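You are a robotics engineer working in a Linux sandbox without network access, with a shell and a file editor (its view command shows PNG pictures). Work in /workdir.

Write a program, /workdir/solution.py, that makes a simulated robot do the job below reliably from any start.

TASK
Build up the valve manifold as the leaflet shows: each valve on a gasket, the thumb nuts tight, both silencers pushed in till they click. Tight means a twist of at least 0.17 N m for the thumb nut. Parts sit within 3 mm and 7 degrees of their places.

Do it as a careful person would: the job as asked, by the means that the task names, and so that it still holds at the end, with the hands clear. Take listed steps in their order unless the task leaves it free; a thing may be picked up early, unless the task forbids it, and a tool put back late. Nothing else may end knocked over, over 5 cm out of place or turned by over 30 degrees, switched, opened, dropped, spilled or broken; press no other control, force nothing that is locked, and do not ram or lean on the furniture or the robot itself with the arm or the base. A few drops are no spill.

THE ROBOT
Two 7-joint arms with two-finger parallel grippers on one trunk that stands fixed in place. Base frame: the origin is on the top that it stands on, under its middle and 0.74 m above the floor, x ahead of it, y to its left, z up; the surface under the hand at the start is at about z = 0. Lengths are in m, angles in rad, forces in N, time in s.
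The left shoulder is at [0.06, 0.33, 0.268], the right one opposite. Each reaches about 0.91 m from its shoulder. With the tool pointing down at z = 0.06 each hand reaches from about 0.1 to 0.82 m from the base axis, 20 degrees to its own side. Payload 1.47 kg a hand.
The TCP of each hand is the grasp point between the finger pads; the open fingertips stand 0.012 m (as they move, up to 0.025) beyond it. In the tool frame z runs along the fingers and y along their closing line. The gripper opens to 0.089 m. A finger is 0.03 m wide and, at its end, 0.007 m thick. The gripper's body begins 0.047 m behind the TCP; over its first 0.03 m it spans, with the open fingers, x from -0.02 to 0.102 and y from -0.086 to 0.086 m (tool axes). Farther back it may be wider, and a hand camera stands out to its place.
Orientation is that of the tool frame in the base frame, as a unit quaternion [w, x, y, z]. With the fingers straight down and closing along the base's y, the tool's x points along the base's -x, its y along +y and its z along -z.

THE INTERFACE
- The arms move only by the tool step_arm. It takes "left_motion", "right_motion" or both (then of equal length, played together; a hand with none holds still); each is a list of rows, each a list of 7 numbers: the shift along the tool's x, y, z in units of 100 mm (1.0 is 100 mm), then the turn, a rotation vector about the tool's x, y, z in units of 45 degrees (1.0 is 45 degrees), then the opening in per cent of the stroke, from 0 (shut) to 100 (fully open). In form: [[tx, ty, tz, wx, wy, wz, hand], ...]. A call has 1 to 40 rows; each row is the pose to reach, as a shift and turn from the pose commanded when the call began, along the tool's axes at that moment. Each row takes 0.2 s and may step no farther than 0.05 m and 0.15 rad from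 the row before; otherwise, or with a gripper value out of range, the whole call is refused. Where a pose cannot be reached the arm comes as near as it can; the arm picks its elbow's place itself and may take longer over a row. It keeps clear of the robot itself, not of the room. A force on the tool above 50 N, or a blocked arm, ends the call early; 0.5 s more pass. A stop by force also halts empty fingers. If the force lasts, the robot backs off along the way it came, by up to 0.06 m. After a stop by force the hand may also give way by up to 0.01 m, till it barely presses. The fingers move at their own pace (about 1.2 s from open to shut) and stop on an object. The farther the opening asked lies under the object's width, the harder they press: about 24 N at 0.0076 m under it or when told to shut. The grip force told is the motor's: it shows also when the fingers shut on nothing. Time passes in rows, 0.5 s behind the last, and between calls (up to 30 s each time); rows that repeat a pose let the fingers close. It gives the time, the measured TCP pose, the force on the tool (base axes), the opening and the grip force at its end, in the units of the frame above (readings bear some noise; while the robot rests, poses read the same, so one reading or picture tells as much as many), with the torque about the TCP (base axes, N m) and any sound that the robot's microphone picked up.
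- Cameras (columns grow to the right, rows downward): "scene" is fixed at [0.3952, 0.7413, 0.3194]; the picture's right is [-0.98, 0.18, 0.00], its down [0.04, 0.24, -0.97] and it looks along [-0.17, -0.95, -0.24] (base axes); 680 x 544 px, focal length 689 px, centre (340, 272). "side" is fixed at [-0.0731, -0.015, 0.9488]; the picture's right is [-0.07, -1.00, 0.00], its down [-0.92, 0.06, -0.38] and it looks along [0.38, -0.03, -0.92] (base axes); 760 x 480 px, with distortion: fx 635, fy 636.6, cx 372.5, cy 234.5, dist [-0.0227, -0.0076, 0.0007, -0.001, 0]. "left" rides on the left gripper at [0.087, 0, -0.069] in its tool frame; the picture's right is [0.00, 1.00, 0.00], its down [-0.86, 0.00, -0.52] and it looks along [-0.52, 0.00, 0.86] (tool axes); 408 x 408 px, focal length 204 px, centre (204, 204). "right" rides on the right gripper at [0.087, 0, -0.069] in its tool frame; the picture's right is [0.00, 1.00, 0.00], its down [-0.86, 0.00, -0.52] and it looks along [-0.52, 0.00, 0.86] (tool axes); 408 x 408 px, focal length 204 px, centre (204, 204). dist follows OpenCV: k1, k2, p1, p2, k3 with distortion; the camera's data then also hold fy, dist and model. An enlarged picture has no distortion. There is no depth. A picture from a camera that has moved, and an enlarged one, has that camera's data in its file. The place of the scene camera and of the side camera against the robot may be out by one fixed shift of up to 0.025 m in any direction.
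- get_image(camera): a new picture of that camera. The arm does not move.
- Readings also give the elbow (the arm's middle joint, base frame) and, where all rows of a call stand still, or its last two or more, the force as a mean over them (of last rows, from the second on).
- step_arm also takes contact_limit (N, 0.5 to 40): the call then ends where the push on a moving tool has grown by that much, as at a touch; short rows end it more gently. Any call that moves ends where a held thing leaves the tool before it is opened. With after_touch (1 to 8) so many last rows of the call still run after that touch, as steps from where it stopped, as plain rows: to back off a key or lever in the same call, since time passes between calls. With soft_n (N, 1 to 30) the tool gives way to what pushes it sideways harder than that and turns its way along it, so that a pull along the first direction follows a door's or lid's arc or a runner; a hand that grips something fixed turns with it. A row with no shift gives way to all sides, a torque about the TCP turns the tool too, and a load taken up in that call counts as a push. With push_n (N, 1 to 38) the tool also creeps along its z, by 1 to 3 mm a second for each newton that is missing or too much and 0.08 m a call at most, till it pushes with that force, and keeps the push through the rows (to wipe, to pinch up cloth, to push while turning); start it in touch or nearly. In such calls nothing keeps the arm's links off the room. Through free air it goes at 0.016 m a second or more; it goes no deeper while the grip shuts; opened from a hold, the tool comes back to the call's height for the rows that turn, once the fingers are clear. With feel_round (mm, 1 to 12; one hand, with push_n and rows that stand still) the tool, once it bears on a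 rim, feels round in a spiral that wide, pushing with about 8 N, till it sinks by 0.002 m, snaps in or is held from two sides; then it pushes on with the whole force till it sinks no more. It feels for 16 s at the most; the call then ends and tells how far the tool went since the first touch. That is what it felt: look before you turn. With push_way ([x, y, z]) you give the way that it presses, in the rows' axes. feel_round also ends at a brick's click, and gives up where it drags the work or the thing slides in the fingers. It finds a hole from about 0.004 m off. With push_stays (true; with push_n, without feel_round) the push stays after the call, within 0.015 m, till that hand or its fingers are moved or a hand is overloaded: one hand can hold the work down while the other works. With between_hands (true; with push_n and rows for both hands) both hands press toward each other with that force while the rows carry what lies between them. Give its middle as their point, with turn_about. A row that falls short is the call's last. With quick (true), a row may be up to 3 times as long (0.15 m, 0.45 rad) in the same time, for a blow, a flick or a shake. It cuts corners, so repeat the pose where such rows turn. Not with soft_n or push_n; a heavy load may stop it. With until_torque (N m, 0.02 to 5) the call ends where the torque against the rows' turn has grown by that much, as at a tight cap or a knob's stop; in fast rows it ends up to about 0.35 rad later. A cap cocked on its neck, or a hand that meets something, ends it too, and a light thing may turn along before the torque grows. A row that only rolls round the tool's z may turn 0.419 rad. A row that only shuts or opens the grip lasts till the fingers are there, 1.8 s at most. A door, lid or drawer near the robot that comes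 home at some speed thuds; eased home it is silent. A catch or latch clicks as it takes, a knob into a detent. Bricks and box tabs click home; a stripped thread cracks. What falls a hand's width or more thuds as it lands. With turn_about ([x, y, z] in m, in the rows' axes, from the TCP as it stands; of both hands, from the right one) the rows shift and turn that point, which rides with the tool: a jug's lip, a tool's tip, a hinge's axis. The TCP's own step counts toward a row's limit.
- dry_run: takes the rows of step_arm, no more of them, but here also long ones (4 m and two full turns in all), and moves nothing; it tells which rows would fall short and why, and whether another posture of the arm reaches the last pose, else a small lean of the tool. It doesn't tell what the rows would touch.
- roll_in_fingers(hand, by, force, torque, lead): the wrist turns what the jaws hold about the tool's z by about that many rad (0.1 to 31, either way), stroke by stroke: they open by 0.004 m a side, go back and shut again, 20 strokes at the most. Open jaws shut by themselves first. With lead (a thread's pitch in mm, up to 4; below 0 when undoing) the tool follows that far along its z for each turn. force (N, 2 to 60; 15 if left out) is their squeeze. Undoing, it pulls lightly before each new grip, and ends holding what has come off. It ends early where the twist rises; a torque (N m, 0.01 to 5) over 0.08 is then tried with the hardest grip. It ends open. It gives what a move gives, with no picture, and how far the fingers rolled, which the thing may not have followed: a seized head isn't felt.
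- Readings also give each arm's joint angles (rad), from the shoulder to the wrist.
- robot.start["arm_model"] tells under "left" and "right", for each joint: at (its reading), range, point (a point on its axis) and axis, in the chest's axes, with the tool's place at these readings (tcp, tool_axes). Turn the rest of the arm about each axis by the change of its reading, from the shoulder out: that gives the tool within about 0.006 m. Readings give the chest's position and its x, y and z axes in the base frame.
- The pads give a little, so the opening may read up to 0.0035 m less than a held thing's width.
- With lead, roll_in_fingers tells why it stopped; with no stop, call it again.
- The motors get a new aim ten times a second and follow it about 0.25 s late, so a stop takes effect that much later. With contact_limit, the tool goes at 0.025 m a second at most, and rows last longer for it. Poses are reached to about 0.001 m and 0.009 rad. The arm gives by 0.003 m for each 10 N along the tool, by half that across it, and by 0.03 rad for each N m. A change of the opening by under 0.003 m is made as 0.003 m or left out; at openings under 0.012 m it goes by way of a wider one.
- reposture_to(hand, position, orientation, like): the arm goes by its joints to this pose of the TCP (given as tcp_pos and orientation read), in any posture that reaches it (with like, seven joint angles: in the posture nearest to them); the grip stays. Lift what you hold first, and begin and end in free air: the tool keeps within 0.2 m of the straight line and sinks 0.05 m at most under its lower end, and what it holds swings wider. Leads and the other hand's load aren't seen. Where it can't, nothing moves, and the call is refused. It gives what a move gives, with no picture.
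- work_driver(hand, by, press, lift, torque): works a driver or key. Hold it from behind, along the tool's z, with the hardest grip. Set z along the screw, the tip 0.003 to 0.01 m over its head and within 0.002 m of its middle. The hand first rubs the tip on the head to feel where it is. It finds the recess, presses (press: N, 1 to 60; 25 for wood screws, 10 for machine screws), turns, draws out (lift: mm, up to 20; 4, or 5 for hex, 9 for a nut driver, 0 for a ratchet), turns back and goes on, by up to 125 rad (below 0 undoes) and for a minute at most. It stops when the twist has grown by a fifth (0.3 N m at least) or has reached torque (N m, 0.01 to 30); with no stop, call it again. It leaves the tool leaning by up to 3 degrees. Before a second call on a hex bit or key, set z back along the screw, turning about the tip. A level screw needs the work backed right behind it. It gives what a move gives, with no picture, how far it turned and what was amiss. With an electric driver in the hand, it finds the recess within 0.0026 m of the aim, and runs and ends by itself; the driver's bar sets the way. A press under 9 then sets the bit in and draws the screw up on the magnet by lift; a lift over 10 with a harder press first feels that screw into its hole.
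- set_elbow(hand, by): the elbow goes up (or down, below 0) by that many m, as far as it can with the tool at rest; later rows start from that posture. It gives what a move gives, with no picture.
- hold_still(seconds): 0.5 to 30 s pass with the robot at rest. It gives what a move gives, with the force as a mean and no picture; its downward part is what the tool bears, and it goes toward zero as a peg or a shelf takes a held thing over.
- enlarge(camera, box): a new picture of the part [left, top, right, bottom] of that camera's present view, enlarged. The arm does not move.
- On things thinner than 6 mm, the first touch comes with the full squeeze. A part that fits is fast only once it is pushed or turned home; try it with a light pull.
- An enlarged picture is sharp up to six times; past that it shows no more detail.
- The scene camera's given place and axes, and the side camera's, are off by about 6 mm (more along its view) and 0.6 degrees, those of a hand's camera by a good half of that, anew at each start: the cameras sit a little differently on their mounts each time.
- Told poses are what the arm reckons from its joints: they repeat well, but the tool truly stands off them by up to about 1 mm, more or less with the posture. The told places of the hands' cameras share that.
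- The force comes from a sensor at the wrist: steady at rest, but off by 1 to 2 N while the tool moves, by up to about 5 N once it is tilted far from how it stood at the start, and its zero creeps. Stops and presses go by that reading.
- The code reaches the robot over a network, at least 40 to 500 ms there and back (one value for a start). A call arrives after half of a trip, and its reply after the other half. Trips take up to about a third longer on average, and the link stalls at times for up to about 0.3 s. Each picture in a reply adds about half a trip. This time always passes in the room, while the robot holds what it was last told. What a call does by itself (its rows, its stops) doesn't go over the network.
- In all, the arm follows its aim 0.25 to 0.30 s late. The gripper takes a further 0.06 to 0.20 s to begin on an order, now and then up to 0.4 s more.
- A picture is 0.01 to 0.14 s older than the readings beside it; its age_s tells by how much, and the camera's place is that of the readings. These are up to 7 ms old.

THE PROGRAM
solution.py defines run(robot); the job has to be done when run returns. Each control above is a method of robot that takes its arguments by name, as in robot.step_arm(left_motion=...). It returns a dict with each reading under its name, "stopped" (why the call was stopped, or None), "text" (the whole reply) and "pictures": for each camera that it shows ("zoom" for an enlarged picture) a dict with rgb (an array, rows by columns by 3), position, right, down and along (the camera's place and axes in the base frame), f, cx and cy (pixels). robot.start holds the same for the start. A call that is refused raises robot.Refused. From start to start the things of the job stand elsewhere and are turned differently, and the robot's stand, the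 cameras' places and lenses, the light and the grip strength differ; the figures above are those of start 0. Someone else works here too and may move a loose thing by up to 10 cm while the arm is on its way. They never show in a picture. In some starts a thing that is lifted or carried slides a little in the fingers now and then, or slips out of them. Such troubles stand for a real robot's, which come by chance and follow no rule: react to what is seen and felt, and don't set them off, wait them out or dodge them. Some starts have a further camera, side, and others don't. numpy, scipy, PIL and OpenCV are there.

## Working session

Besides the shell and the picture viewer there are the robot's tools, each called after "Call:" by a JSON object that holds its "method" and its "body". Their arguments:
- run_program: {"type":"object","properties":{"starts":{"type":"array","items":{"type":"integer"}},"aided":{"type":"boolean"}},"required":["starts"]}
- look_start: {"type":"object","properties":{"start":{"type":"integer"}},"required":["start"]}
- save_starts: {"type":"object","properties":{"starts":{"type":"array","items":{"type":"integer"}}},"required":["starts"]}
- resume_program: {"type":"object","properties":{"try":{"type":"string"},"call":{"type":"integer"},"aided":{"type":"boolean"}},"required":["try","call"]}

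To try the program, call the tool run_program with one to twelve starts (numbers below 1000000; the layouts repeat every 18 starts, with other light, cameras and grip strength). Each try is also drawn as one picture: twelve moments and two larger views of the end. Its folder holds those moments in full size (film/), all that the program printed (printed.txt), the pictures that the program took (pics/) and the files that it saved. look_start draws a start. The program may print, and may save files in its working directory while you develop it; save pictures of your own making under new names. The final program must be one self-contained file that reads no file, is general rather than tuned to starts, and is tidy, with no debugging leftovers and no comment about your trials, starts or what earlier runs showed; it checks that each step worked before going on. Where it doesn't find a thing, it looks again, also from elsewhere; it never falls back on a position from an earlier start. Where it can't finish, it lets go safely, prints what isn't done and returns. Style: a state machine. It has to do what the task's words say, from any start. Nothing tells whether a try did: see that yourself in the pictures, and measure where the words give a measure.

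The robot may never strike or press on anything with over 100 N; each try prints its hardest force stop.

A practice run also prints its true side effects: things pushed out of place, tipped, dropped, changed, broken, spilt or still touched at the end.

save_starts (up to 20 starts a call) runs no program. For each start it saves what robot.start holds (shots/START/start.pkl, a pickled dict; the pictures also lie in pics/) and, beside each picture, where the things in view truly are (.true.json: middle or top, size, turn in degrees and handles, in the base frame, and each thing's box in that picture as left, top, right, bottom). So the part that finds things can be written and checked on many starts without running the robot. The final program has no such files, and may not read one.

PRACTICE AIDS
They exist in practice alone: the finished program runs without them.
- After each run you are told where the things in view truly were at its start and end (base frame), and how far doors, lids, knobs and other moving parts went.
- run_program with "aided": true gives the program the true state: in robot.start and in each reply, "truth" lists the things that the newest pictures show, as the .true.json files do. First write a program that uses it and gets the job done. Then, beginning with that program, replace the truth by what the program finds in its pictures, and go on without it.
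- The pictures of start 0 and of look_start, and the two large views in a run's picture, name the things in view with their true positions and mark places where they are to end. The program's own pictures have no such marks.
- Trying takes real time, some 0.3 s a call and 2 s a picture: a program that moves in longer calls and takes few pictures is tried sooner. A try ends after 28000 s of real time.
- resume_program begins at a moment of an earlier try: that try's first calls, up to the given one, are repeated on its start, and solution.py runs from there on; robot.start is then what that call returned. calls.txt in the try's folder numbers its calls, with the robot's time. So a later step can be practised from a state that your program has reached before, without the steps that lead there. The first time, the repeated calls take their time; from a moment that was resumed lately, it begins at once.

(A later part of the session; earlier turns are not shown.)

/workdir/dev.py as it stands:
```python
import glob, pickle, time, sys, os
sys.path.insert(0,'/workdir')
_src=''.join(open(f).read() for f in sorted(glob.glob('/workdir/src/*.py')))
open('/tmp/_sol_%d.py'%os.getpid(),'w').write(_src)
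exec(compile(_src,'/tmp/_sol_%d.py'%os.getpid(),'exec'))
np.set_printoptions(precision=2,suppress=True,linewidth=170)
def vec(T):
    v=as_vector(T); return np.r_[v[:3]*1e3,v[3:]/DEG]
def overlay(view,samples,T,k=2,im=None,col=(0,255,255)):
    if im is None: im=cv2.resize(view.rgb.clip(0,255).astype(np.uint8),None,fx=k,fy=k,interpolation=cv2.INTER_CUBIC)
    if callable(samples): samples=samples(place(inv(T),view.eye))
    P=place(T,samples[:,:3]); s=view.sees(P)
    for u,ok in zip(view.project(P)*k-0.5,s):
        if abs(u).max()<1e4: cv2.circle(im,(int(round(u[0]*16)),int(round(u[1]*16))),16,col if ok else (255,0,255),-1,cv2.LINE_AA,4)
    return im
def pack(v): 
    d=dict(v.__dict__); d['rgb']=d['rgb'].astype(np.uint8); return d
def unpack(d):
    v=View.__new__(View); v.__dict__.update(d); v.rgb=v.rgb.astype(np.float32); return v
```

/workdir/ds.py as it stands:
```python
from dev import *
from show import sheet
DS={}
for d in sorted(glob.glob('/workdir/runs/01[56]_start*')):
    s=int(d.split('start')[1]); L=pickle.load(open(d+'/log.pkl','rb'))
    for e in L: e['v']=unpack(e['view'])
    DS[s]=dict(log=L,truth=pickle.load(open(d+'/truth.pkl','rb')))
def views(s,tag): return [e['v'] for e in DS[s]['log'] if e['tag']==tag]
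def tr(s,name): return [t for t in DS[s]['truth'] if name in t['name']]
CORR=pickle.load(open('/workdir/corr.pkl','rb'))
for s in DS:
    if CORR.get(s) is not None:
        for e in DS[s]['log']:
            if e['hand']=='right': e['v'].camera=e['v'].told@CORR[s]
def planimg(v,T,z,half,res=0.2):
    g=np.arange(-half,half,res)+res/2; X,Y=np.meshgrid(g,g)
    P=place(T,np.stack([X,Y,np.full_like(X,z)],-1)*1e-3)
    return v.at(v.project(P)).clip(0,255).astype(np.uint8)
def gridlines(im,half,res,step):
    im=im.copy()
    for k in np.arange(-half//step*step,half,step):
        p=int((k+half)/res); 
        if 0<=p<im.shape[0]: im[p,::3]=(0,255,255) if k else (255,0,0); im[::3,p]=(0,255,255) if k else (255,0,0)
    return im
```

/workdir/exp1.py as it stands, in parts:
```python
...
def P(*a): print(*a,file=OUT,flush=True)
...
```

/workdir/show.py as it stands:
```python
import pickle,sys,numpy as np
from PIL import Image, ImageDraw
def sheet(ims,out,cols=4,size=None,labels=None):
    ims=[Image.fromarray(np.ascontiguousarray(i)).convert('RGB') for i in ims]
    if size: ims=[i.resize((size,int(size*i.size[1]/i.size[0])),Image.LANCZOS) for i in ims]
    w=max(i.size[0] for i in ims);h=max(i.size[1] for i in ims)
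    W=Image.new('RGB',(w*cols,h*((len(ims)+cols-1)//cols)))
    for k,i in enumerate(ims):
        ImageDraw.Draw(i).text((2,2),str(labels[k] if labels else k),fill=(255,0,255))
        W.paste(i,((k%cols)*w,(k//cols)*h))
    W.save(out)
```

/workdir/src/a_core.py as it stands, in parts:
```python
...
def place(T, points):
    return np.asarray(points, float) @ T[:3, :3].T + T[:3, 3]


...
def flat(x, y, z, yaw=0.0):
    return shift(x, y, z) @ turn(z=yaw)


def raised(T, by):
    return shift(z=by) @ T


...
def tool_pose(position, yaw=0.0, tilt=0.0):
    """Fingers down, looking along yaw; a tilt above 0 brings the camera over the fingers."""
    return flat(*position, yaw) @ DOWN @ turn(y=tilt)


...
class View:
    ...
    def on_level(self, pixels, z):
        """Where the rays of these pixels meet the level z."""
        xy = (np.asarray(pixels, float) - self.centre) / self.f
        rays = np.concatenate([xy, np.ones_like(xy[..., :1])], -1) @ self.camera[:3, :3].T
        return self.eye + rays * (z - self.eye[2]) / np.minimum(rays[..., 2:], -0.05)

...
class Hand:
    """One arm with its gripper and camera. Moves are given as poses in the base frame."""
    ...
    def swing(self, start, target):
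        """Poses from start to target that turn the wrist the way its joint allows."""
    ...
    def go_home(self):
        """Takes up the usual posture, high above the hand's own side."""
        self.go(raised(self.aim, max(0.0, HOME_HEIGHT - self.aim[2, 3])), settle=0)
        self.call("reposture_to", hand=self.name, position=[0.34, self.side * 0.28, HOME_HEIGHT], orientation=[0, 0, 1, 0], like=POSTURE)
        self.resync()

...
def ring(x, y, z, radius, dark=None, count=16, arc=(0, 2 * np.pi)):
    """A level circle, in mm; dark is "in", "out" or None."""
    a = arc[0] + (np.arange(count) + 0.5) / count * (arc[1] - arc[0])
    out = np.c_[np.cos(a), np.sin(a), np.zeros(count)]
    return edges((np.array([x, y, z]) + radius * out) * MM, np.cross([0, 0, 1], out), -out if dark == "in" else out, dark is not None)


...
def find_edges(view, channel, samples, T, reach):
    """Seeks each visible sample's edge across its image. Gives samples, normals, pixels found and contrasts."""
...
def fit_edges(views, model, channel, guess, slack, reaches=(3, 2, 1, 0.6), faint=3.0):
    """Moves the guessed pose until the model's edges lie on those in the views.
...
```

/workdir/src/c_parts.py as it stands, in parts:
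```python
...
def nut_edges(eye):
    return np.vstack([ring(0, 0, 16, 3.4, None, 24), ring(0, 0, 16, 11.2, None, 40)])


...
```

View /workdir/v/conf.png

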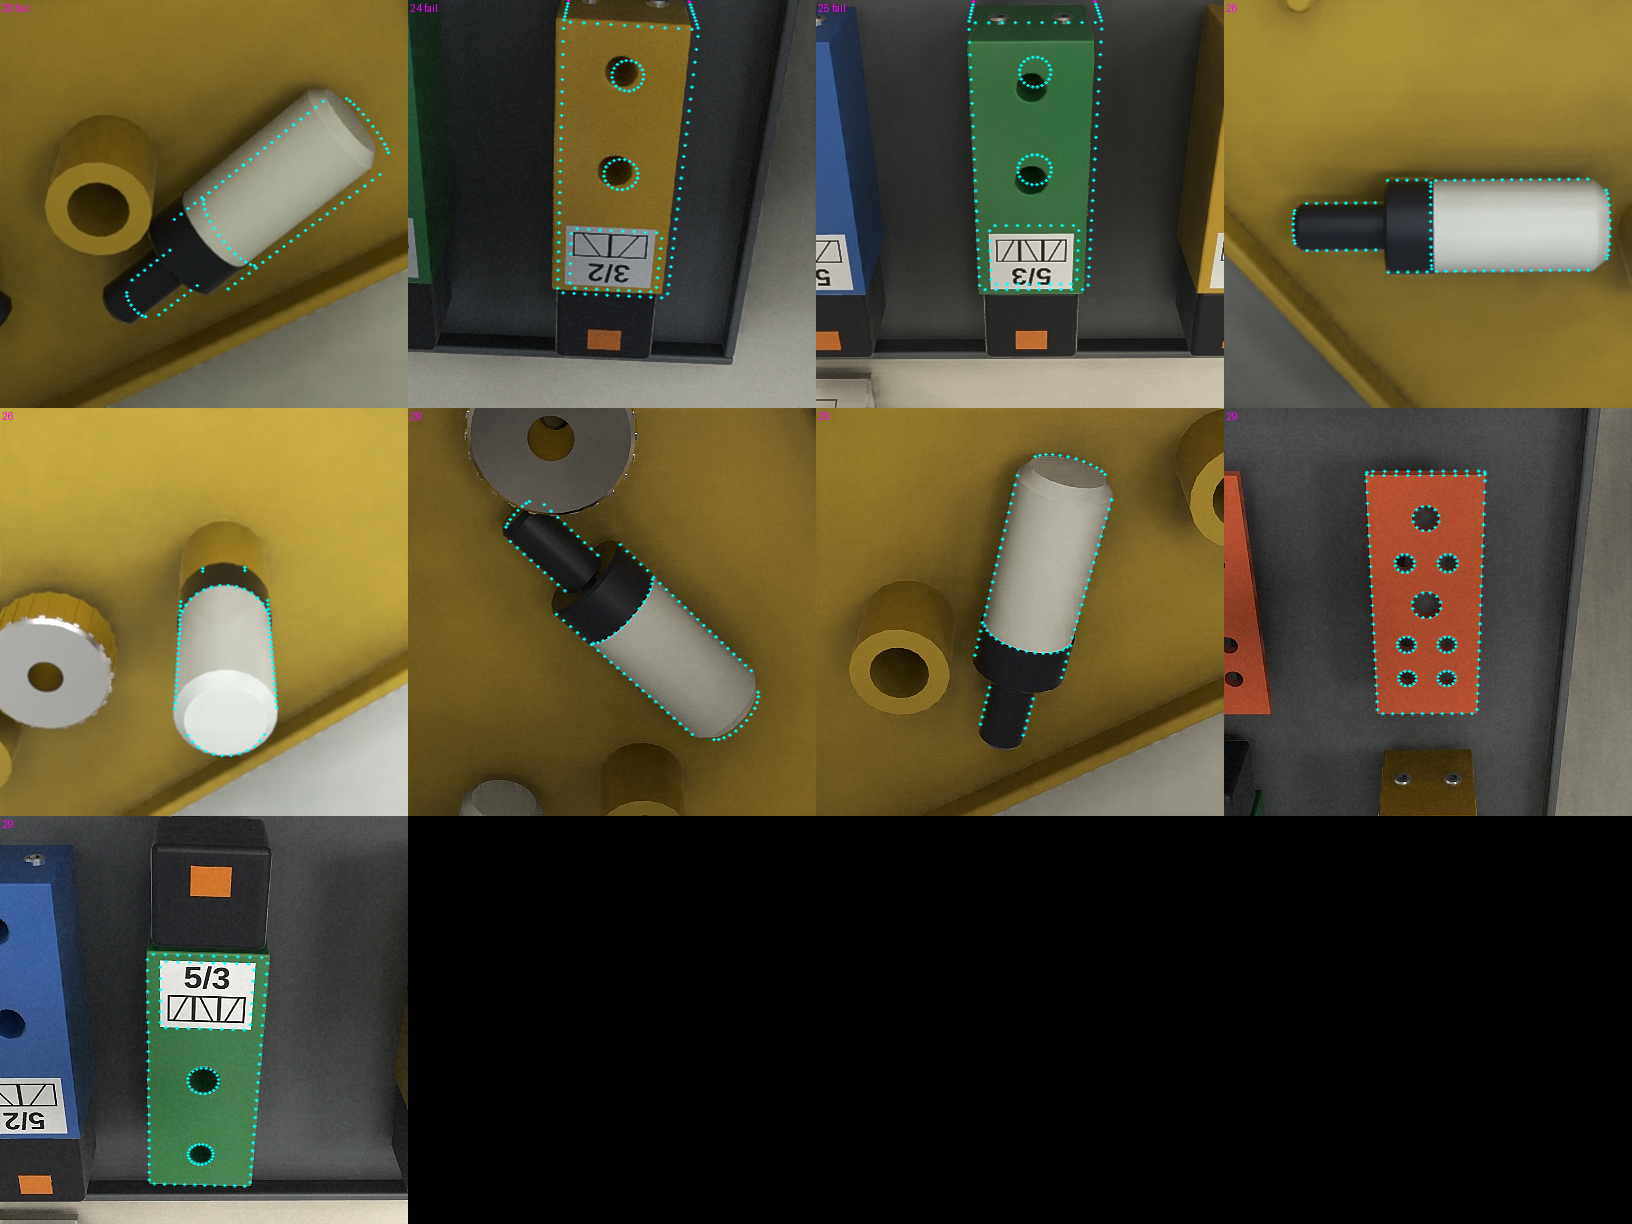

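```bash
cd /workdir && cat > t_nut.py <<'EOF'
from ds import *
for r,z,rh in((11.2,16,3.4),(11.5,15.6,3.4),(11.8,15.2,3.4),(11.8,15.2,3.2),(11.5,15.6,3.2),(11.65,15.4,3.1)):
    mod=lambda eye: np.vstack([ring(0,0,16,rh,None,24),ring(0,0,z,r,None,40)])
    A=[];B=[];E=[]
    for s in range(23,30):
        v=views(s,'yellow')[0]
        for e in DS[s]['log']:
            if e['tag']=='close' and 'nut' in e['part']['name']:
                T=flat(*e['part']['centre'][:2],0.005)
                A.append(fit_edges([v],mod,GREY,T,(4,4,2,1,1,0))[1])
                U,b=fit_edges([v,e['v']],mod,GREY,T,(4,4,4,1,1,0)); B.append(b); E.append(vec(inv(T)@U)[:3])
    print(r,z,rh,np.min(A),np.mean(A),np.min(B),np.mean(B),np.mean(E,0),np.std(E,0))
# radial offsets of edges
for s in (23,26,28):
  for e in DS[s]['log']:
    if e['tag']=='close' and 'nut' in e['part']['name']:
        v=e['v']; T=flat(*e['part']['centre'][:2],0.005); T,_=fit_edges([v],nut_edges,GREY,T,(4,4,.3,1,1,0))
        S,n,f,c=find_edges(v,GREY,nut_edges(0),T,0.0012); W=place(inv(T),v.on_level(f,T[2,3]+0.016))*1e3
        r=np.hypot(*W[:,:2].T); print(s,r[:24:3],r[24::4]); break
EOF
python3 t_nut.py
```

```text
11.2 16 3.4 0.4375 0.5684523809523809 0.6875 0.7455357142857143 [0.11 0.27 1.59] [0.53 0.51 0.82]
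11.5 15.6 3.4 0.453125 0.7061011904761905 0.6484375 0.7965029761904762 [0.16 0.25 1.32] [0.66 0.48 0.73]
11.8 15.2 3.4 0.59375 0.8258928571428571 0.7578125 0.8567708333333334 [0.13 0.24 1.25] [0.62 0.49 0.52]
11.8 15.2 3.2 0.609375 0.8936011904761905 0.734375 0.8984375 [0.22 0.21 1.22] [0.59 0.51 0.49]
11.5 15.6 3.2 0.578125 0.7827380952380952 0.6953125 0.8255208333333334 [0.25 0.21 1.22] [0.59 0.47 0.55]
11.65 15.4 3.1 0.671875 0.8638392857142857 0.71875 0.8608630952380952 [0.37 0.13 0.98] [0.56 0.48 0.44]
23 [3.35 3.34 3.37 3.37 3.39 3.36 3.35 3.35] [11.5  11.49 11.47 11.52 11.51 12.39 12.21 11.47 11.48 11.5 ]
26 [3.16 3.22 3.34 3.41 3.42 3.32 3.25 3.17] [11.37 12.13 12.16 11.5  11.46 11.6  12.27 11.42 11.39 11.35]
28 [3.23 3.29 3.37 3.43 3.41 3.33 3.26 3.2 ] [11.38 11.38 12.21 12.25 11.5  11.58 12.22 11.44 11.33 11.36]
```

```bash
cd /workdir && sed -i 's/ring(0, 0, 16, 3.4, None, 24), ring(0, 0, 16, 11.2, None, 40)/ring(0, 0, 16, 3.3, None, 32), ring(0, 0, 15.5, 11.7, None, 32)/' src/c_parts.py && python3 t_survey.py | grep yellow; cp solution.py collect.py; cat > solution.py <<'EOF'
exec(open('/workdir/exp1.py').read())
def run(robot):
    rd={k:v for k,v in robot.start.items() if k!='pictures'}
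    L,R=Hand(robot,'left',rd),Hand(robot,'right',rd)
    L.go_home()
    for p,yaw,tilt in(((0.3,0.25,0.04),0,0),((0.201,0.313,0.039),5,0),((0.201,0.313,0.039),5,20),((0.201,0.313,0.039),5,35),((0.201,0.313,0.039),185,-15),((0.204,0.271,0.039),2,15),((0.21,0.205,0.039),2,0),((0.3,0.42,0.04),-30,0)):
        T=tool_pose(p,yaw*DEG,tilt*DEG); t=time.time()
        r=robot.dry_run(left_motion=[L.row(X) for X in L.swing(L.aim,raised(T,0.1))+[T]])
        P(p,yaw,tilt,{k:v for k,v in r.items() if k not in('truth','text')},r['text'],time.time()-t)
EOF
```

```text
19 yellow 0.8 5 thu:0.98>0.88 thu:0.80>0.94 thu:0.69>0.85 sil:0.99>0.92 silS:0.85>0.87
20 yellow 0.8 3 sil:0.82>None sil:0.93>0.76 !silS:0.66
21 yellow 0.9 5 thu:0.78>0.86 thu:1.00>0.82 thu:0.94>0.87 sil:0.97>0.91 sil:0.98>0.85
22 yellow 0.8 5 thu:0.78>None thu:0.78>0.83 thu:0.84>0.81 silS:0.95>0.78 silS:0.81>0.74
23 yellow 0.8 5 thu:1.00>0.95[0 0 1] thu:0.72>0.83[ 0 -1  1] thu:0.81>0.92[ 2 -1 -1] sil:0.89>0.91[ 0 -1  1] sil:0.94>0.95[ 1 -1  1]
24 yellow 0.8 5 thu:0.78>0.86[1 1 0] thu:0.83>0.94[1 1 1] thu:1.00>0.98[1 1 1] sil:0.87>0.88[0 0 1] sil:0.98>0.95[1 0 1]
25 yellow 0.8 5 thu:1.00>0.96[1 0 1] thu:0.95>0.90[1 0 2] thu:0.81>0.84[1 0 1] sil:0.99>0.93[1 0 1] sil:1.00>0.95[1 0 1]
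26 yellow 0.8 3 thu:0.72>0.83[-1  0  1] sil:0.99>0.93[0 0 1] silS:0.91>0.92[0 0 0]
27 yellow 0.8 4 thu:0.84>0.77[1 1 0] thu:0.78>0.80[1 1 0] sil:0.86>0.88[0 1 1] silS:0.86>0.89[1 1 0]
28 yellow 0.8 5 thu:0.73>0.82[0 0 0] thu:1.00>0.95[0 0 1] sil:0.99>0.99[0 1 1] sil:0.96>0.97[1 0 0] !silS:0.62
29 yellow 0.8 5 thu:0.91>0.93[0 0 1] thu:0.97>0.98[0 0 1] thu:1.00>0.96[0 0 1] sil:0.88>0.84[1 0 1] sil:0.85>0.92[0 0 0]
```

Call:
{"method": "resume_program", "body": {"try": "015_start21", "call": 4, "aided": true}}

```text
start 21: the program ran to its end; ended at 7 s after 10 calls; force stops 0; side effects: none; picture: runs/017_start21/film.png
truly, at the start (base frame, m): valve gasket middle [0.201, 0.313, 0.019], turned -85.0 degrees; solenoid valve middle [0.309, 0.213, 0.019], turned -85.0 degrees; valve gasket middle [0.206, 0.259, 0.019], turned -85.0 degrees; solenoid valve middle [0.3, 0.321, 0.019], turned -85.0 degrees; valve gasket middle [0.21, 0.205, 0.019], turned -85.0 degrees; solenoid valve middle [0.304, 0.267, 0.019], turned -85.0 degrees; thumb nut middle [0.247, -0.201, 0.013], turned -31.0 degrees; thumb nut middle [0.219, -0.247, 0.013], turned 89.0 degrees; thumb nut middle [0.231, -0.294, 0.013], turned 116.0 degrees; silencer middle [0.263, -0.242, 0.013], turned 105.0 degrees; silencer middle [0.3, -0.262, 0.013], turned 116.0 degrees; leaflet middle [0.488, 0.01, 0.133], turned -90.0 degrees; valve manifold middle [0.253, 0.01, 0.038], turned -90.0 degrees; yellow parts tray middle [0.254, -0.248, 0.011], turned -91.0 degrees; grey valve tray middle [0.26, 0.263, 0.009], turned -85.0 degrees; folded blue t-shirt middle [0.503, -0.483, 0.031], turned -89.0 degrees
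truly, at the end (base frame, m): valve gasket middle [0.201, 0.313, 0.019], turned -85.0 degrees; solenoid valve middle [0.309, 0.213, 0.019], turned -85.0 degrees; valve gasket middle [0.206, 0.259, 0.019], turned -85.0 degrees; solenoid valve middle [0.3, 0.321, 0.019], turned -85.0 degrees; valve gasket middle [0.21, 0.205, 0.019], turned -85.0 degrees; solenoid valve middle [0.304, 0.267, 0.019], turned -85.0 degrees; thumb nut middle [0.247, -0.201, 0.013], turned -31.0 degrees; thumb nut middle [0.219, -0.247, 0.013], turned 89.0 degrees; thumb nut middle [0.231, -0.294, 0.013], turned 116.0 degrees; silencer middle [0.263, -0.242, 0.013], turned 105.0 degrees; silencer middle [0.3, -0.262, 0.013], turned 116.0 degrees; grey valve tray middle [0.26, 0.263, 0.009], turned -85.0 degrees; yellow parts tray middle [0.254, -0.248, 0.011], turned -91.0 degrees; blue t-shirt middle [0.252, -0.519, 0.04], its own corners (two of the hem, then the upper outer ends) [[0.297, -0.578, 0.006], [0.248, -0.542, 0.005], [0.259, -0.42, 0.005], [0.335, -0.558, 0.005]], the middle of its top edge [0.245, -0.494, 0.061], 17% lying open; leaflet middle [0.488, 0.01, 0.133], turned -90.0 degrees; folded blue t-shirt middle [0.503, -0.483, 0.031], turned -89.0 degrees
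```

```bash
cd /workdir && cat runs/017_start21/o.txt | cut -c1-900; tail -3 runs/017_start21/printed.txt; tail -4 runs/017_start21/calls.txt
```

```text
(0.3, 0.25, 0.04) 0 0 {'stopped': None, 'every row is in reach': '', 'pictures': {}} every row is in reach 0.053484439849853516
(0.201, 0.313, 0.039) 5 0 {'stopped': None, 'left hand would fall short': "row 1, 2 (row 1: the arm would meet the robot's body; short by 0.058 m and 0.017 rad; no clear posture reaches the last pose from here; it does with the tool turned by [-0.052, 0.524, 0.0] rad about the base axes)", 'pictures': {}} left hand would fall short: row 1, 2 (row 1: the arm would meet the robot's body; short by 0.058 m and 0.017 rad; no clear posture reaches the last pose from here; it does with the tool turned by [-0.052, 0.524, 0.0] rad about the base axes) 0.13932108879089355
(0.201, 0.313, 0.039) 5 20 {'stopped': None, 'left hand would fall short': "row 2 (row 2: the arm would meet the robot's body; short by 0.051 m and 0.0 rad; no clear posture reaches the last pose from here; it does with the tool turned by [-0.192, 0.175, 0.07] rad about the base axes)", 'pictures': {}} left hand would fall short: row 2 (row 2: the arm would meet the robot's body; short by 0.051 m and 0.0 rad; no clear posture reaches the last pose from here; it does with the tool turned by [-0.192, 0.175, 0.07] rad about the base axes) 0.14390063285827637
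(0.201, 0.313, 0.039) 5 35 {'stopped': None, 'every row is in reach': '', 'pictures': {}} every row is in reach 0.06386017799377441
(0.201, 0.313, 0.039) 185 -15 {'stopped': None, 'left hand would fall short': "row 5, 6 (row 5: the arm would meet the robot's body; short by 0.027 m and 3.264 rad; another posture of the arm reaches the last pose)", 'pictures': {}} left hand would fall short: row 5, 6 (row 5: the arm would meet the robot's body; short by 0.027 m and 3.264 rad; another posture of the arm reaches the last pose) 0.544957160949707
(0.204, 0.271, 0.039) 2 15 {'stopped': None, 'every row is in reach': '', 'pictures': {}} every row is in reach 0.062403202056884766
(0.21, 0.205, 0.039) 2 0 {'stopped': None, 'every row is in reach': '', 'pictures': {}} every row is in reach 0.06357192993164062
(0.3, 0.42, 0.04) -30 0 {'stopped': None, 'every row is in reach': '', 'pictures': {}} every row is in reach 0.06029486656188965
11 6.7 s dry_run
12 6.7 s dry_run
13 6.8 s dry_run
14 6.8 s dry_run
```

```bash
cd /workdir && ls && wc -l src/*.py && cat src/a_core.py
```

```text
__pycache__
ba.py
cal0.pkl
collect.py
corr.pkl
dev.py
ds.py
exp1.py
geo.py
kin.py
layouts.txt
mont.py
pics
runs
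shots
show.py
solution.py
src
start0
t1.py
t_nut.py
t_spot.py
t_survey.py
v
  382 src/a_core.py
   79 src/b_manifold.py
  207 src/c_parts.py
  668 total
"""Builds the valve manifold: gaskets, valves, thumb nuts, silencers.

Each hand calibrates its camera on the port pattern of the manifold. Parts are
found by colour and shape, measured by fitting edge models to enlarged
pictures (where they lie, in the fingers and in place), and seated by feel.
"""
import itertools
from dataclasses import dataclass, field
from enum import Enum, auto
from typing import Callable

import cv2
import numpy as np
from scipy.optimize import least_squares
from scipy.spatial.transform import Rotation

MM = 1e-3
DEG = np.pi / 180


class Trouble(Exception):
    """A step did not work out."""


# ------------------------------------------------------------------ poses (4 x 4)

def pose(rotation=np.eye(3), position=(0, 0, 0)):
    T = np.eye(4)
    T[:3, :3], T[:3, 3] = rotation, position
    return T


def shift(x=0.0, y=0.0, z=0.0):
    return pose(position=(x, y, z))


def turn(x=0.0, y=0.0, z=0.0):
    return pose(Rotation.from_rotvec([x, y, z]).as_matrix())


def nudge(v):
    """The pose of a shift v[:3] and a rotation vector v[3:]."""
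    return pose(Rotation.from_rotvec(v[3:6]).as_matrix(), v[:3])


def as_vector(T):
    return np.r_[T[:3, 3], Rotation.from_matrix(T[:3, :3]).as_rotvec()]


def inv(T):
    return pose(T[:3, :3].T, -T[:3, :3].T @ T[:3, 3])


def place(T, points):
    return np.asarray(points, float) @ T[:3, :3].T + T[:3, 3]


def heading(T):
    return np.arctan2(T[1, 0], T[0, 0])


def lean(T):
    """The angle between the pose's z axis and the vertical."""
    return np.arccos(np.clip(T[2, 2], -1, 1))


def wrap(angle):
    return (angle + np.pi) % (2 * np.pi) - np.pi


def unit(v):
    return v / (np.linalg.norm(v, axis=-1, keepdims=True) + 1e-12)


def flat(x, y, z, yaw=0.0):
    return shift(x, y, z) @ turn(z=yaw)


def raised(T, by):
    return shift(z=by) @ T


DOWN = turn(y=np.pi)


def tool_pose(position, yaw=0.0, tilt=0.0):
    """Fingers down, looking along yaw; a tilt above 0 brings the camera over the fingers."""
    return flat(*position, yaw) @ DOWN @ turn(y=tilt)


# ------------------------------------------------------------------ the gripper

STROKE = 0.0889
FINGER_HALF_WIDTH = 15 * MM
LENS_F, LENS_SIZE = 204.3, 408
WRIST_RANGE = (-15 * DEG, 290 * DEG)  # the yaws that a hand can take, counted toward its own side
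HOME_HEIGHT = 0.32
POSTURE = [1.3, -0.9, -0.8, 2.3, -0.6, 1.55, -2.4]
LENS_MOUNT = pose(np.array([[0, -0.855, -0.5186], [1, 0, 0], [0, -0.5186, 0.855]]), (0.087, 0, -0.07))


def fingertip(opening):
    """How far the fingertips stand beyond the TCP; they swing on 55 mm links."""
    return np.sqrt(0.055 ** 2 - (0.0355 - (STROKE - opening) / 2) ** 2) - 0.030


def gripper_boxes(opening):
    """Fingers and body as (low corner, high corner) in the tool frame."""
    inner, tip, half = opening / 2, fingertip(opening), FINGER_HALF_WIDTH
    boxes = [((-0.02, -0.086, -0.2), (0.045, 0.086, -0.047))]
    for side in (-1, 1):
        for thick, low, high in ((0.008, tip - 0.008, tip), (0.012, tip - 0.04, tip - 0.008), (0.04, -0.05, tip - 0.04)):
            y = sorted((side * inner, side * (inner + thick)))
            boxes.append(((-half, y[0], low), (half, y[1], high)))
    return boxes


# ------------------------------------------------------------------ pictures

class View:
    """One picture of a hand camera, with the corrected place of that camera."""

    def __init__(self, picture, correction, tool, opening):
        self.rgb = picture["rgb"].astype(np.float32)
        self.f, self.centre = picture["f"], np.array([picture["cx"], picture["cy"]])
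        axes = Rotation.from_matrix(np.stack([picture["right"], picture["down"], picture["along"]], 1))
        self.told = pose(axes.as_matrix(), picture["position"])
        self.camera = self.told @ correction
        self.tool = tool
        self.screens = [(tool, box) for box in gripper_boxes(opening)]

    @property
    def eye(self):
        return self.camera[:3, 3]

    def depth(self, points):
        return (np.asarray(points) - self.eye) @ self.camera[:3, 2]

    def project(self, points):
        local = place(inv(self.camera), points)
        return self.centre + self.f * local[..., :2] / np.maximum(local[..., 2:], 1e-3)

    def on_level(self, pixels, z):
        """Where the rays of these pixels meet the level z."""
        xy = (np.asarray(pixels, float) - self.centre) / self.f
        rays = np.concatenate([xy, np.ones_like(xy[..., :1])], -1) @ self.camera[:3, :3].T
        return self.eye + rays * (z - self.eye[2]) / np.minimum(rays[..., 2:], -0.05)

    def sees(self, points, margin=0.5 * MM):
        """Which points are in the picture and not behind the gripper or another screen."""
        points = np.asarray(points, float)
        pixels = self.project(points)
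        seen = np.all((pixels > 2) & (pixels < np.array(self.rgb.shape[1::-1]) - 2), -1) & (self.depth(points) > 0.01)
        for frame, (low, high) in self.screens:
            eye = place(inv(frame), self.eye)
            ray = place(inv(frame), points) - eye + 1e-12
            a, b = (np.array(low) - margin - eye) / ray, (np.array(high) + margin - eye) / ray
            enter, leave = np.minimum(a, b).max(-1), np.maximum(a, b).min(-1)
            seen &= ~((enter < leave) & (enter < 1) & (leave > 0))
        return seen

    def at(self, pixels, image=None):
        """The values of the picture, or of an image of its size, at these pixels."""
        image = self.rgb if image is None else image
        grid = (np.asarray(pixels) - 0.5).astype(np.float32)
        rows = grid.reshape(-1, grid.shape[-2], 2)
        values = cv2.remap(image, rows[..., 0], rows[..., 1], cv2.INTER_LINEAR, borderMode=cv2.BORDER_REPLICATE)
        return values.reshape(grid.shape[:-1] + image.shape[2:])


class Hand:
    """One arm with its gripper and camera. Moves are given as poses in the base frame."""

    def __init__(self, robot, name, readings):
        self.robot, self.name, self.readings = robot, name, readings
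        self.side = 1 if name == "left" else -1
        self.correction = np.eye(4)
        self.opening = self.width
        self.aim, self.samples = self.tcp, 1

    def reading(self, what):
        return self.readings[f"{self.name}_{what}"]

    @property
    def tcp(self):
        w, x, y, z = self.reading("orientation")
        return pose(Rotation.from_quat([x, y, z, w]).as_matrix(), self.reading("tcp_pos"))

    @property
    def width(self):
        return self.reading("grip_width")

    @property
    def joints(self):
        return np.array(self.reading("joint angles"))

    def call(self, control, **arguments):
        try:
            reply = getattr(self.robot, control)(**arguments)
        except self.robot.Refused as refusal:
            raise Trouble(f"{control} was refused: {refusal}") from None
        self.readings.update({key: value for key, value in reply.items() if key != "pictures"})
        return reply

    def resync(self):
        """After a call that moves the commanded pose by itself, it is taken from the readings."""
        self.aim, self.samples = self.tcp, 1

    def rows_to(self, targets, step, spin):
        """Rows along straight lines through the targets, as poses."""
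        poses, last = [], self.aim
        for target in targets:
            way = as_vector(inv(last) @ target)
            count = int(max(np.linalg.norm(way[:3]) / step, np.linalg.norm(way[3:]) / spin) + 0.999)
            poses += [last @ nudge(way * (i + 1) / count) for i in range(count)]
            last = target
        return poses or [last]

    def row(self, target):
        way = as_vector(inv(self.aim) @ target)
        return [*(way[:3] * 10), *(way[3:] / (np.pi / 4)), float(np.clip(100 * self.opening / STROKE, 0, 100))]

    def play(self, poses, **options):
        """Plays the poses as rows. Gives the reply of the last call made."""
        for first in range(0, len(poses), 40):
            part = poses[first:first + 40]
            reply = self.call("step_arm", **{f"{self.name}_motion": [self.row(T) for T in part]}, **options)
            if reply["stopped"] or "push_n" in options or "soft_n" in options:
                self.resync()
                break
            self.aim = part[-1]
        return reply

    def go(self, *targets, step=0.04, spin=0.14, settle=2):
        """Moves through free air."""
        poses = self.rows_to(targets, step, spin)
        reply = self.play(poses + poses[-1:] * settle)
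        if reply["stopped"]:
            raise Trouble(f"the {self.name} hand was stopped: {reply['stopped']}")
        error = as_vector(inv(self.aim) @ self.tcp)
        if np.linalg.norm(error[:3]) > 6 * MM or np.linalg.norm(error[3:]) > 3 * DEG:
            self.resync()
            raise Trouble(f"the {self.name} hand fell short of its pose")
        if settle:  # The joints stop in small steps around the commanded pose, so the readings' mean tells it.
            self.samples = min(self.samples + 1, 6)
            self.aim = self.aim @ nudge(error / self.samples)

    def swing(self, start, target):
        """Poses from start to target that turn the wrist the way its joint allows."""
        def turned(T):
            return (self.side * np.arctan2(-T[0, 1], T[1, 1]) - WRIST_RANGE[0] + 0.5) % (2 * np.pi) + WRIST_RANGE[0] - 0.5

        yaws = self.side * np.array([turned(start), turned(target)])
        first, last = (turn(z=-yaw) @ pose(T[:3, :3]) for yaw, T in zip(yaws, (start, target)))
        tilt, count = as_vector(inv(first) @ last), int(abs(yaws[1] - yaws[0]) / 0.7) + 1
        return [shift(*((1 - s) * start[:3, 3] + s * target[:3, 3])) @ turn(z=(1 - s) * yaws[0] + s * yaws[1]) @ first @ nudge(s * tilt)
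                for s in np.arange(1, count + 1) / count]

    def travel(self, target, height=0.0, **options):
        """Goes up to the height if it is lower, across, and down to the target."""
        up, over = (raised(T, max(0.0, height - T[2, 3])) for T in (self.aim, target))
        self.go(up, *self.swing(up, over), target, **options)

    def go_home(self):
        """Takes up the usual posture, high above the hand's own side."""
        self.go(raised(self.aim, max(0.0, HOME_HEIGHT - self.aim[2, 3])), settle=0)
        self.call("reposture_to", hand=self.name, position=[0.34, self.side * 0.28, HOME_HEIGHT], orientation=[0, 0, 1, 0], like=POSTURE)
        self.resync()

    def feel(self, target, force, step=2 * MM):
        """Moves toward the target until the push has grown by force. Tells whether it touched."""
        return bool(self.play(self.rows_to([target], step, 0.05), contact_limit=force)["stopped"])

    def grip(self, opening):
        self.opening = opening
        self.play([self.aim])

    def force(self):
        return np.array(self.call("hold_still", seconds=0.5)[f"{self.name}_mean force"])

    def look(self, point=None, radius=None):
        """A picture of the hand's camera, enlarged to a ball around the point if one is given."""
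        if point is None:
            picture = self.call("get_image", camera=self.name)["pictures"][self.name]
        else:
            x, y, z = place(inv(self.tcp @ LENS_MOUNT @ self.correction), point)
            z = max(z, 0.02)
            half = int(np.clip(LENS_F * radius * np.hypot(z, np.hypot(x, y)) / z ** 2, LENS_SIZE / 12, LENS_SIZE / 2))
            u, v = (int(np.clip(LENS_SIZE / 2 + LENS_F * c / z, half, LENS_SIZE - half)) for c in (x, y))
            picture = self.call("enlarge", camera=self.name, box=[u - half, v - half, u + half, v + half])["pictures"]["zoom"]
        return View(picture, self.correction, self.tcp, self.width)


# ------------------------------------------------------------------ edge models

def edges(points, along, across, sign):
    """Edge samples as rows: point, direction of the edge, way to its dark side, 1 if that side is known."""
    points = np.asarray(points, float)
    return np.c_[points, np.broadcast_to(along, points.shape), np.broadcast_to(across, points.shape), np.full(len(points), sign)]


def ring(x, y, z, radius, dark=None, count=16, arc=(0, 2 * np.pi)):
    """A level circle, in mm; dark is "in", "out" or None."""
    a = arc[0] + (np.arange(count) + 0.5) / count * (arc[1] - arc[0])
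    out = np.c_[np.cos(a), np.sin(a), np.zeros(count)]
    return edges((np.array([x, y, z]) + radius * out) * MM, np.cross([0, 0, 1], out), -out if dark == "in" else out, dark is not None)


def line(start, end, dark=(0, 0, 0), spacing=2.5):
    """A straight edge, in mm; dark is the way to its dark side."""
    start, end = np.array(start, float), np.array(end, float)
    count = max(2, int(np.linalg.norm(end - start) / spacing))
    points = start + (end - start) * ((np.arange(count) + 0.5) / count)[:, None]
    return edges(points * MM, unit(end - start), dark, any(dark))


def frame(x0, x1, y, z, dark=1):
    """A level rectangle, in mm, dark outside (1), inside (-1) or either (0)."""
    return np.vstack([line((x0, -y, z), (x1, -y, z), (0, -dark, 0)), line((x0, y, z), (x1, y, z), (0, dark, 0)),
                      line((x0, -y, z), (x0, y, z), (-dark, 0, 0)), line((x1, -y, z), (x1, y, z), (dark, 0, 0))])


def find_edges(view, channel, samples, T, reach):
    """Seeks each visible sample's edge across its image. Gives samples, normals, pixels found and contrasts."""
    samples = samples[view.sees(place(T, samples[:, :3]))]
    if not len(samples):
        return samples, np.zeros((0, 2)), np.zeros((0, 2)), np.zeros(0)
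    points = place(T, samples[:, :3])
    pixels = view.project(points)
    along = unit(view.project(points + 1e-4 * samples[:, 3:6] @ T[:3, :3].T) - pixels)
    across = view.project(points + 1e-4 * samples[:, 6:9] @ T[:3, :3].T) - pixels
    normals = along[:, ::-1] * [1, -1]
    normals *= np.where(np.sum(normals * across, 1) < 0, -1, 1)[:, None]
    span = max(reach * view.f / np.median(view.depth(points)), 2.5)
    offsets = np.linspace(-span, span, 25)
    gap = max(1.0, span / 12)
    smooth = cv2.GaussianBlur(view.rgb, (0, 0), 0.8 * gap)
    probes = pixels[:, None] + offsets[:, None] * normals[:, None]
    drop = sum(view.at(probes - gap * normals[:, None] + k * along[:, None], smooth)
               - view.at(probes + gap * normals[:, None] + k * along[:, None], smooth) for k in (-1.5, 0, 1.5)) / 3
    strength = np.where(samples[:, 9:] > 0, drop @ channel, np.linalg.norm(drop, axis=2) / np.sqrt(3))
    peak = (strength[:, 1:-1] >= strength[:, :-2]) & (strength[:, 1:-1] > strength[:, 2:])
    best = 1 + np.argmax(np.where(peak, strength[:, 1:-1], 0) * (1 - 0.6 * (offsets[1:-1] / span) ** 2), 1)
    rows = np.arange(len(best))
    before, top, after = (strength[rows, best + k] for k in (-1, 0, 1))
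    fine = np.clip(0.5 * (before - after) / np.minimum(before - 2 * top + after, -1e-6), -0.5, 0.5)
    found = pixels + (offsets[best] + fine * (offsets[1] - offsets[0]))[:, None] * normals
    return samples, normals, found, np.where(peak[rows, best - 1], top, 0)


def fit_edges(views, model, channel, guess, slack, reaches=(3, 2, 1, 0.6), faint=3.0):
    """Moves the guessed pose until the model's edges lie on those in the views.

    model gives the edge samples for an eye in the part's frame. slack is how far the guess may be
    out, along (mm) and about (degrees) the part's axes. Gives the pose and the share of edges found.
    """
    slack = np.array(slack) * np.repeat([MM, DEG], 3) + 1e-7
    v = np.zeros(6)

    def misses(v, matches):
        T = guess @ nudge(v)
        return np.concatenate([np.sum((view.project(place(T, s[:, :3])) - found) * normals, 1)
                               * view.depth(place(T, s[:, :3])) / view.f for view, (s, normals, found, _) in matches])

    for reach in reaches:
        T = guess @ nudge(v)
        matches = [(view, find_edges(view, channel, model(place(inv(T), view.eye)), T, reach * MM)) for view in views]
        contrast = np.concatenate([match[3] for _, match in matches])
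        if np.sum(contrast > faint) < 10:
            return T, 0.0
        trust = np.clip(contrast / faint - 0.7, 0, 1)
        for width in np.array([0.6, 0.3, 0.2, 0.2]) * reach * MM:
            miss = misses(v, matches)
            slopes = np.stack([(misses(v + 1e-5 * e, matches) - miss) / 1e-5 for e in np.eye(6)], 1)
            weights = trust / (1 + (miss / width) ** 2) ** 2 / (2 * width) ** 2
            v = v - np.linalg.solve(slopes.T @ (weights[:, None] * slopes) + np.diag(slack ** -2),
                                    slopes.T @ (weights * miss) + v / slack ** 2)
    pixel = np.concatenate([view.depth(place(T, match[0][:, :3])) / view.f for view, match in matches])
    return guess @ nudge(v), float(np.mean((contrast > faint) & (np.abs(misses(v, matches)) < 0.3 * MM + 0.5 * pixel)))


GREY = np.full(3, 1 / 3)
```

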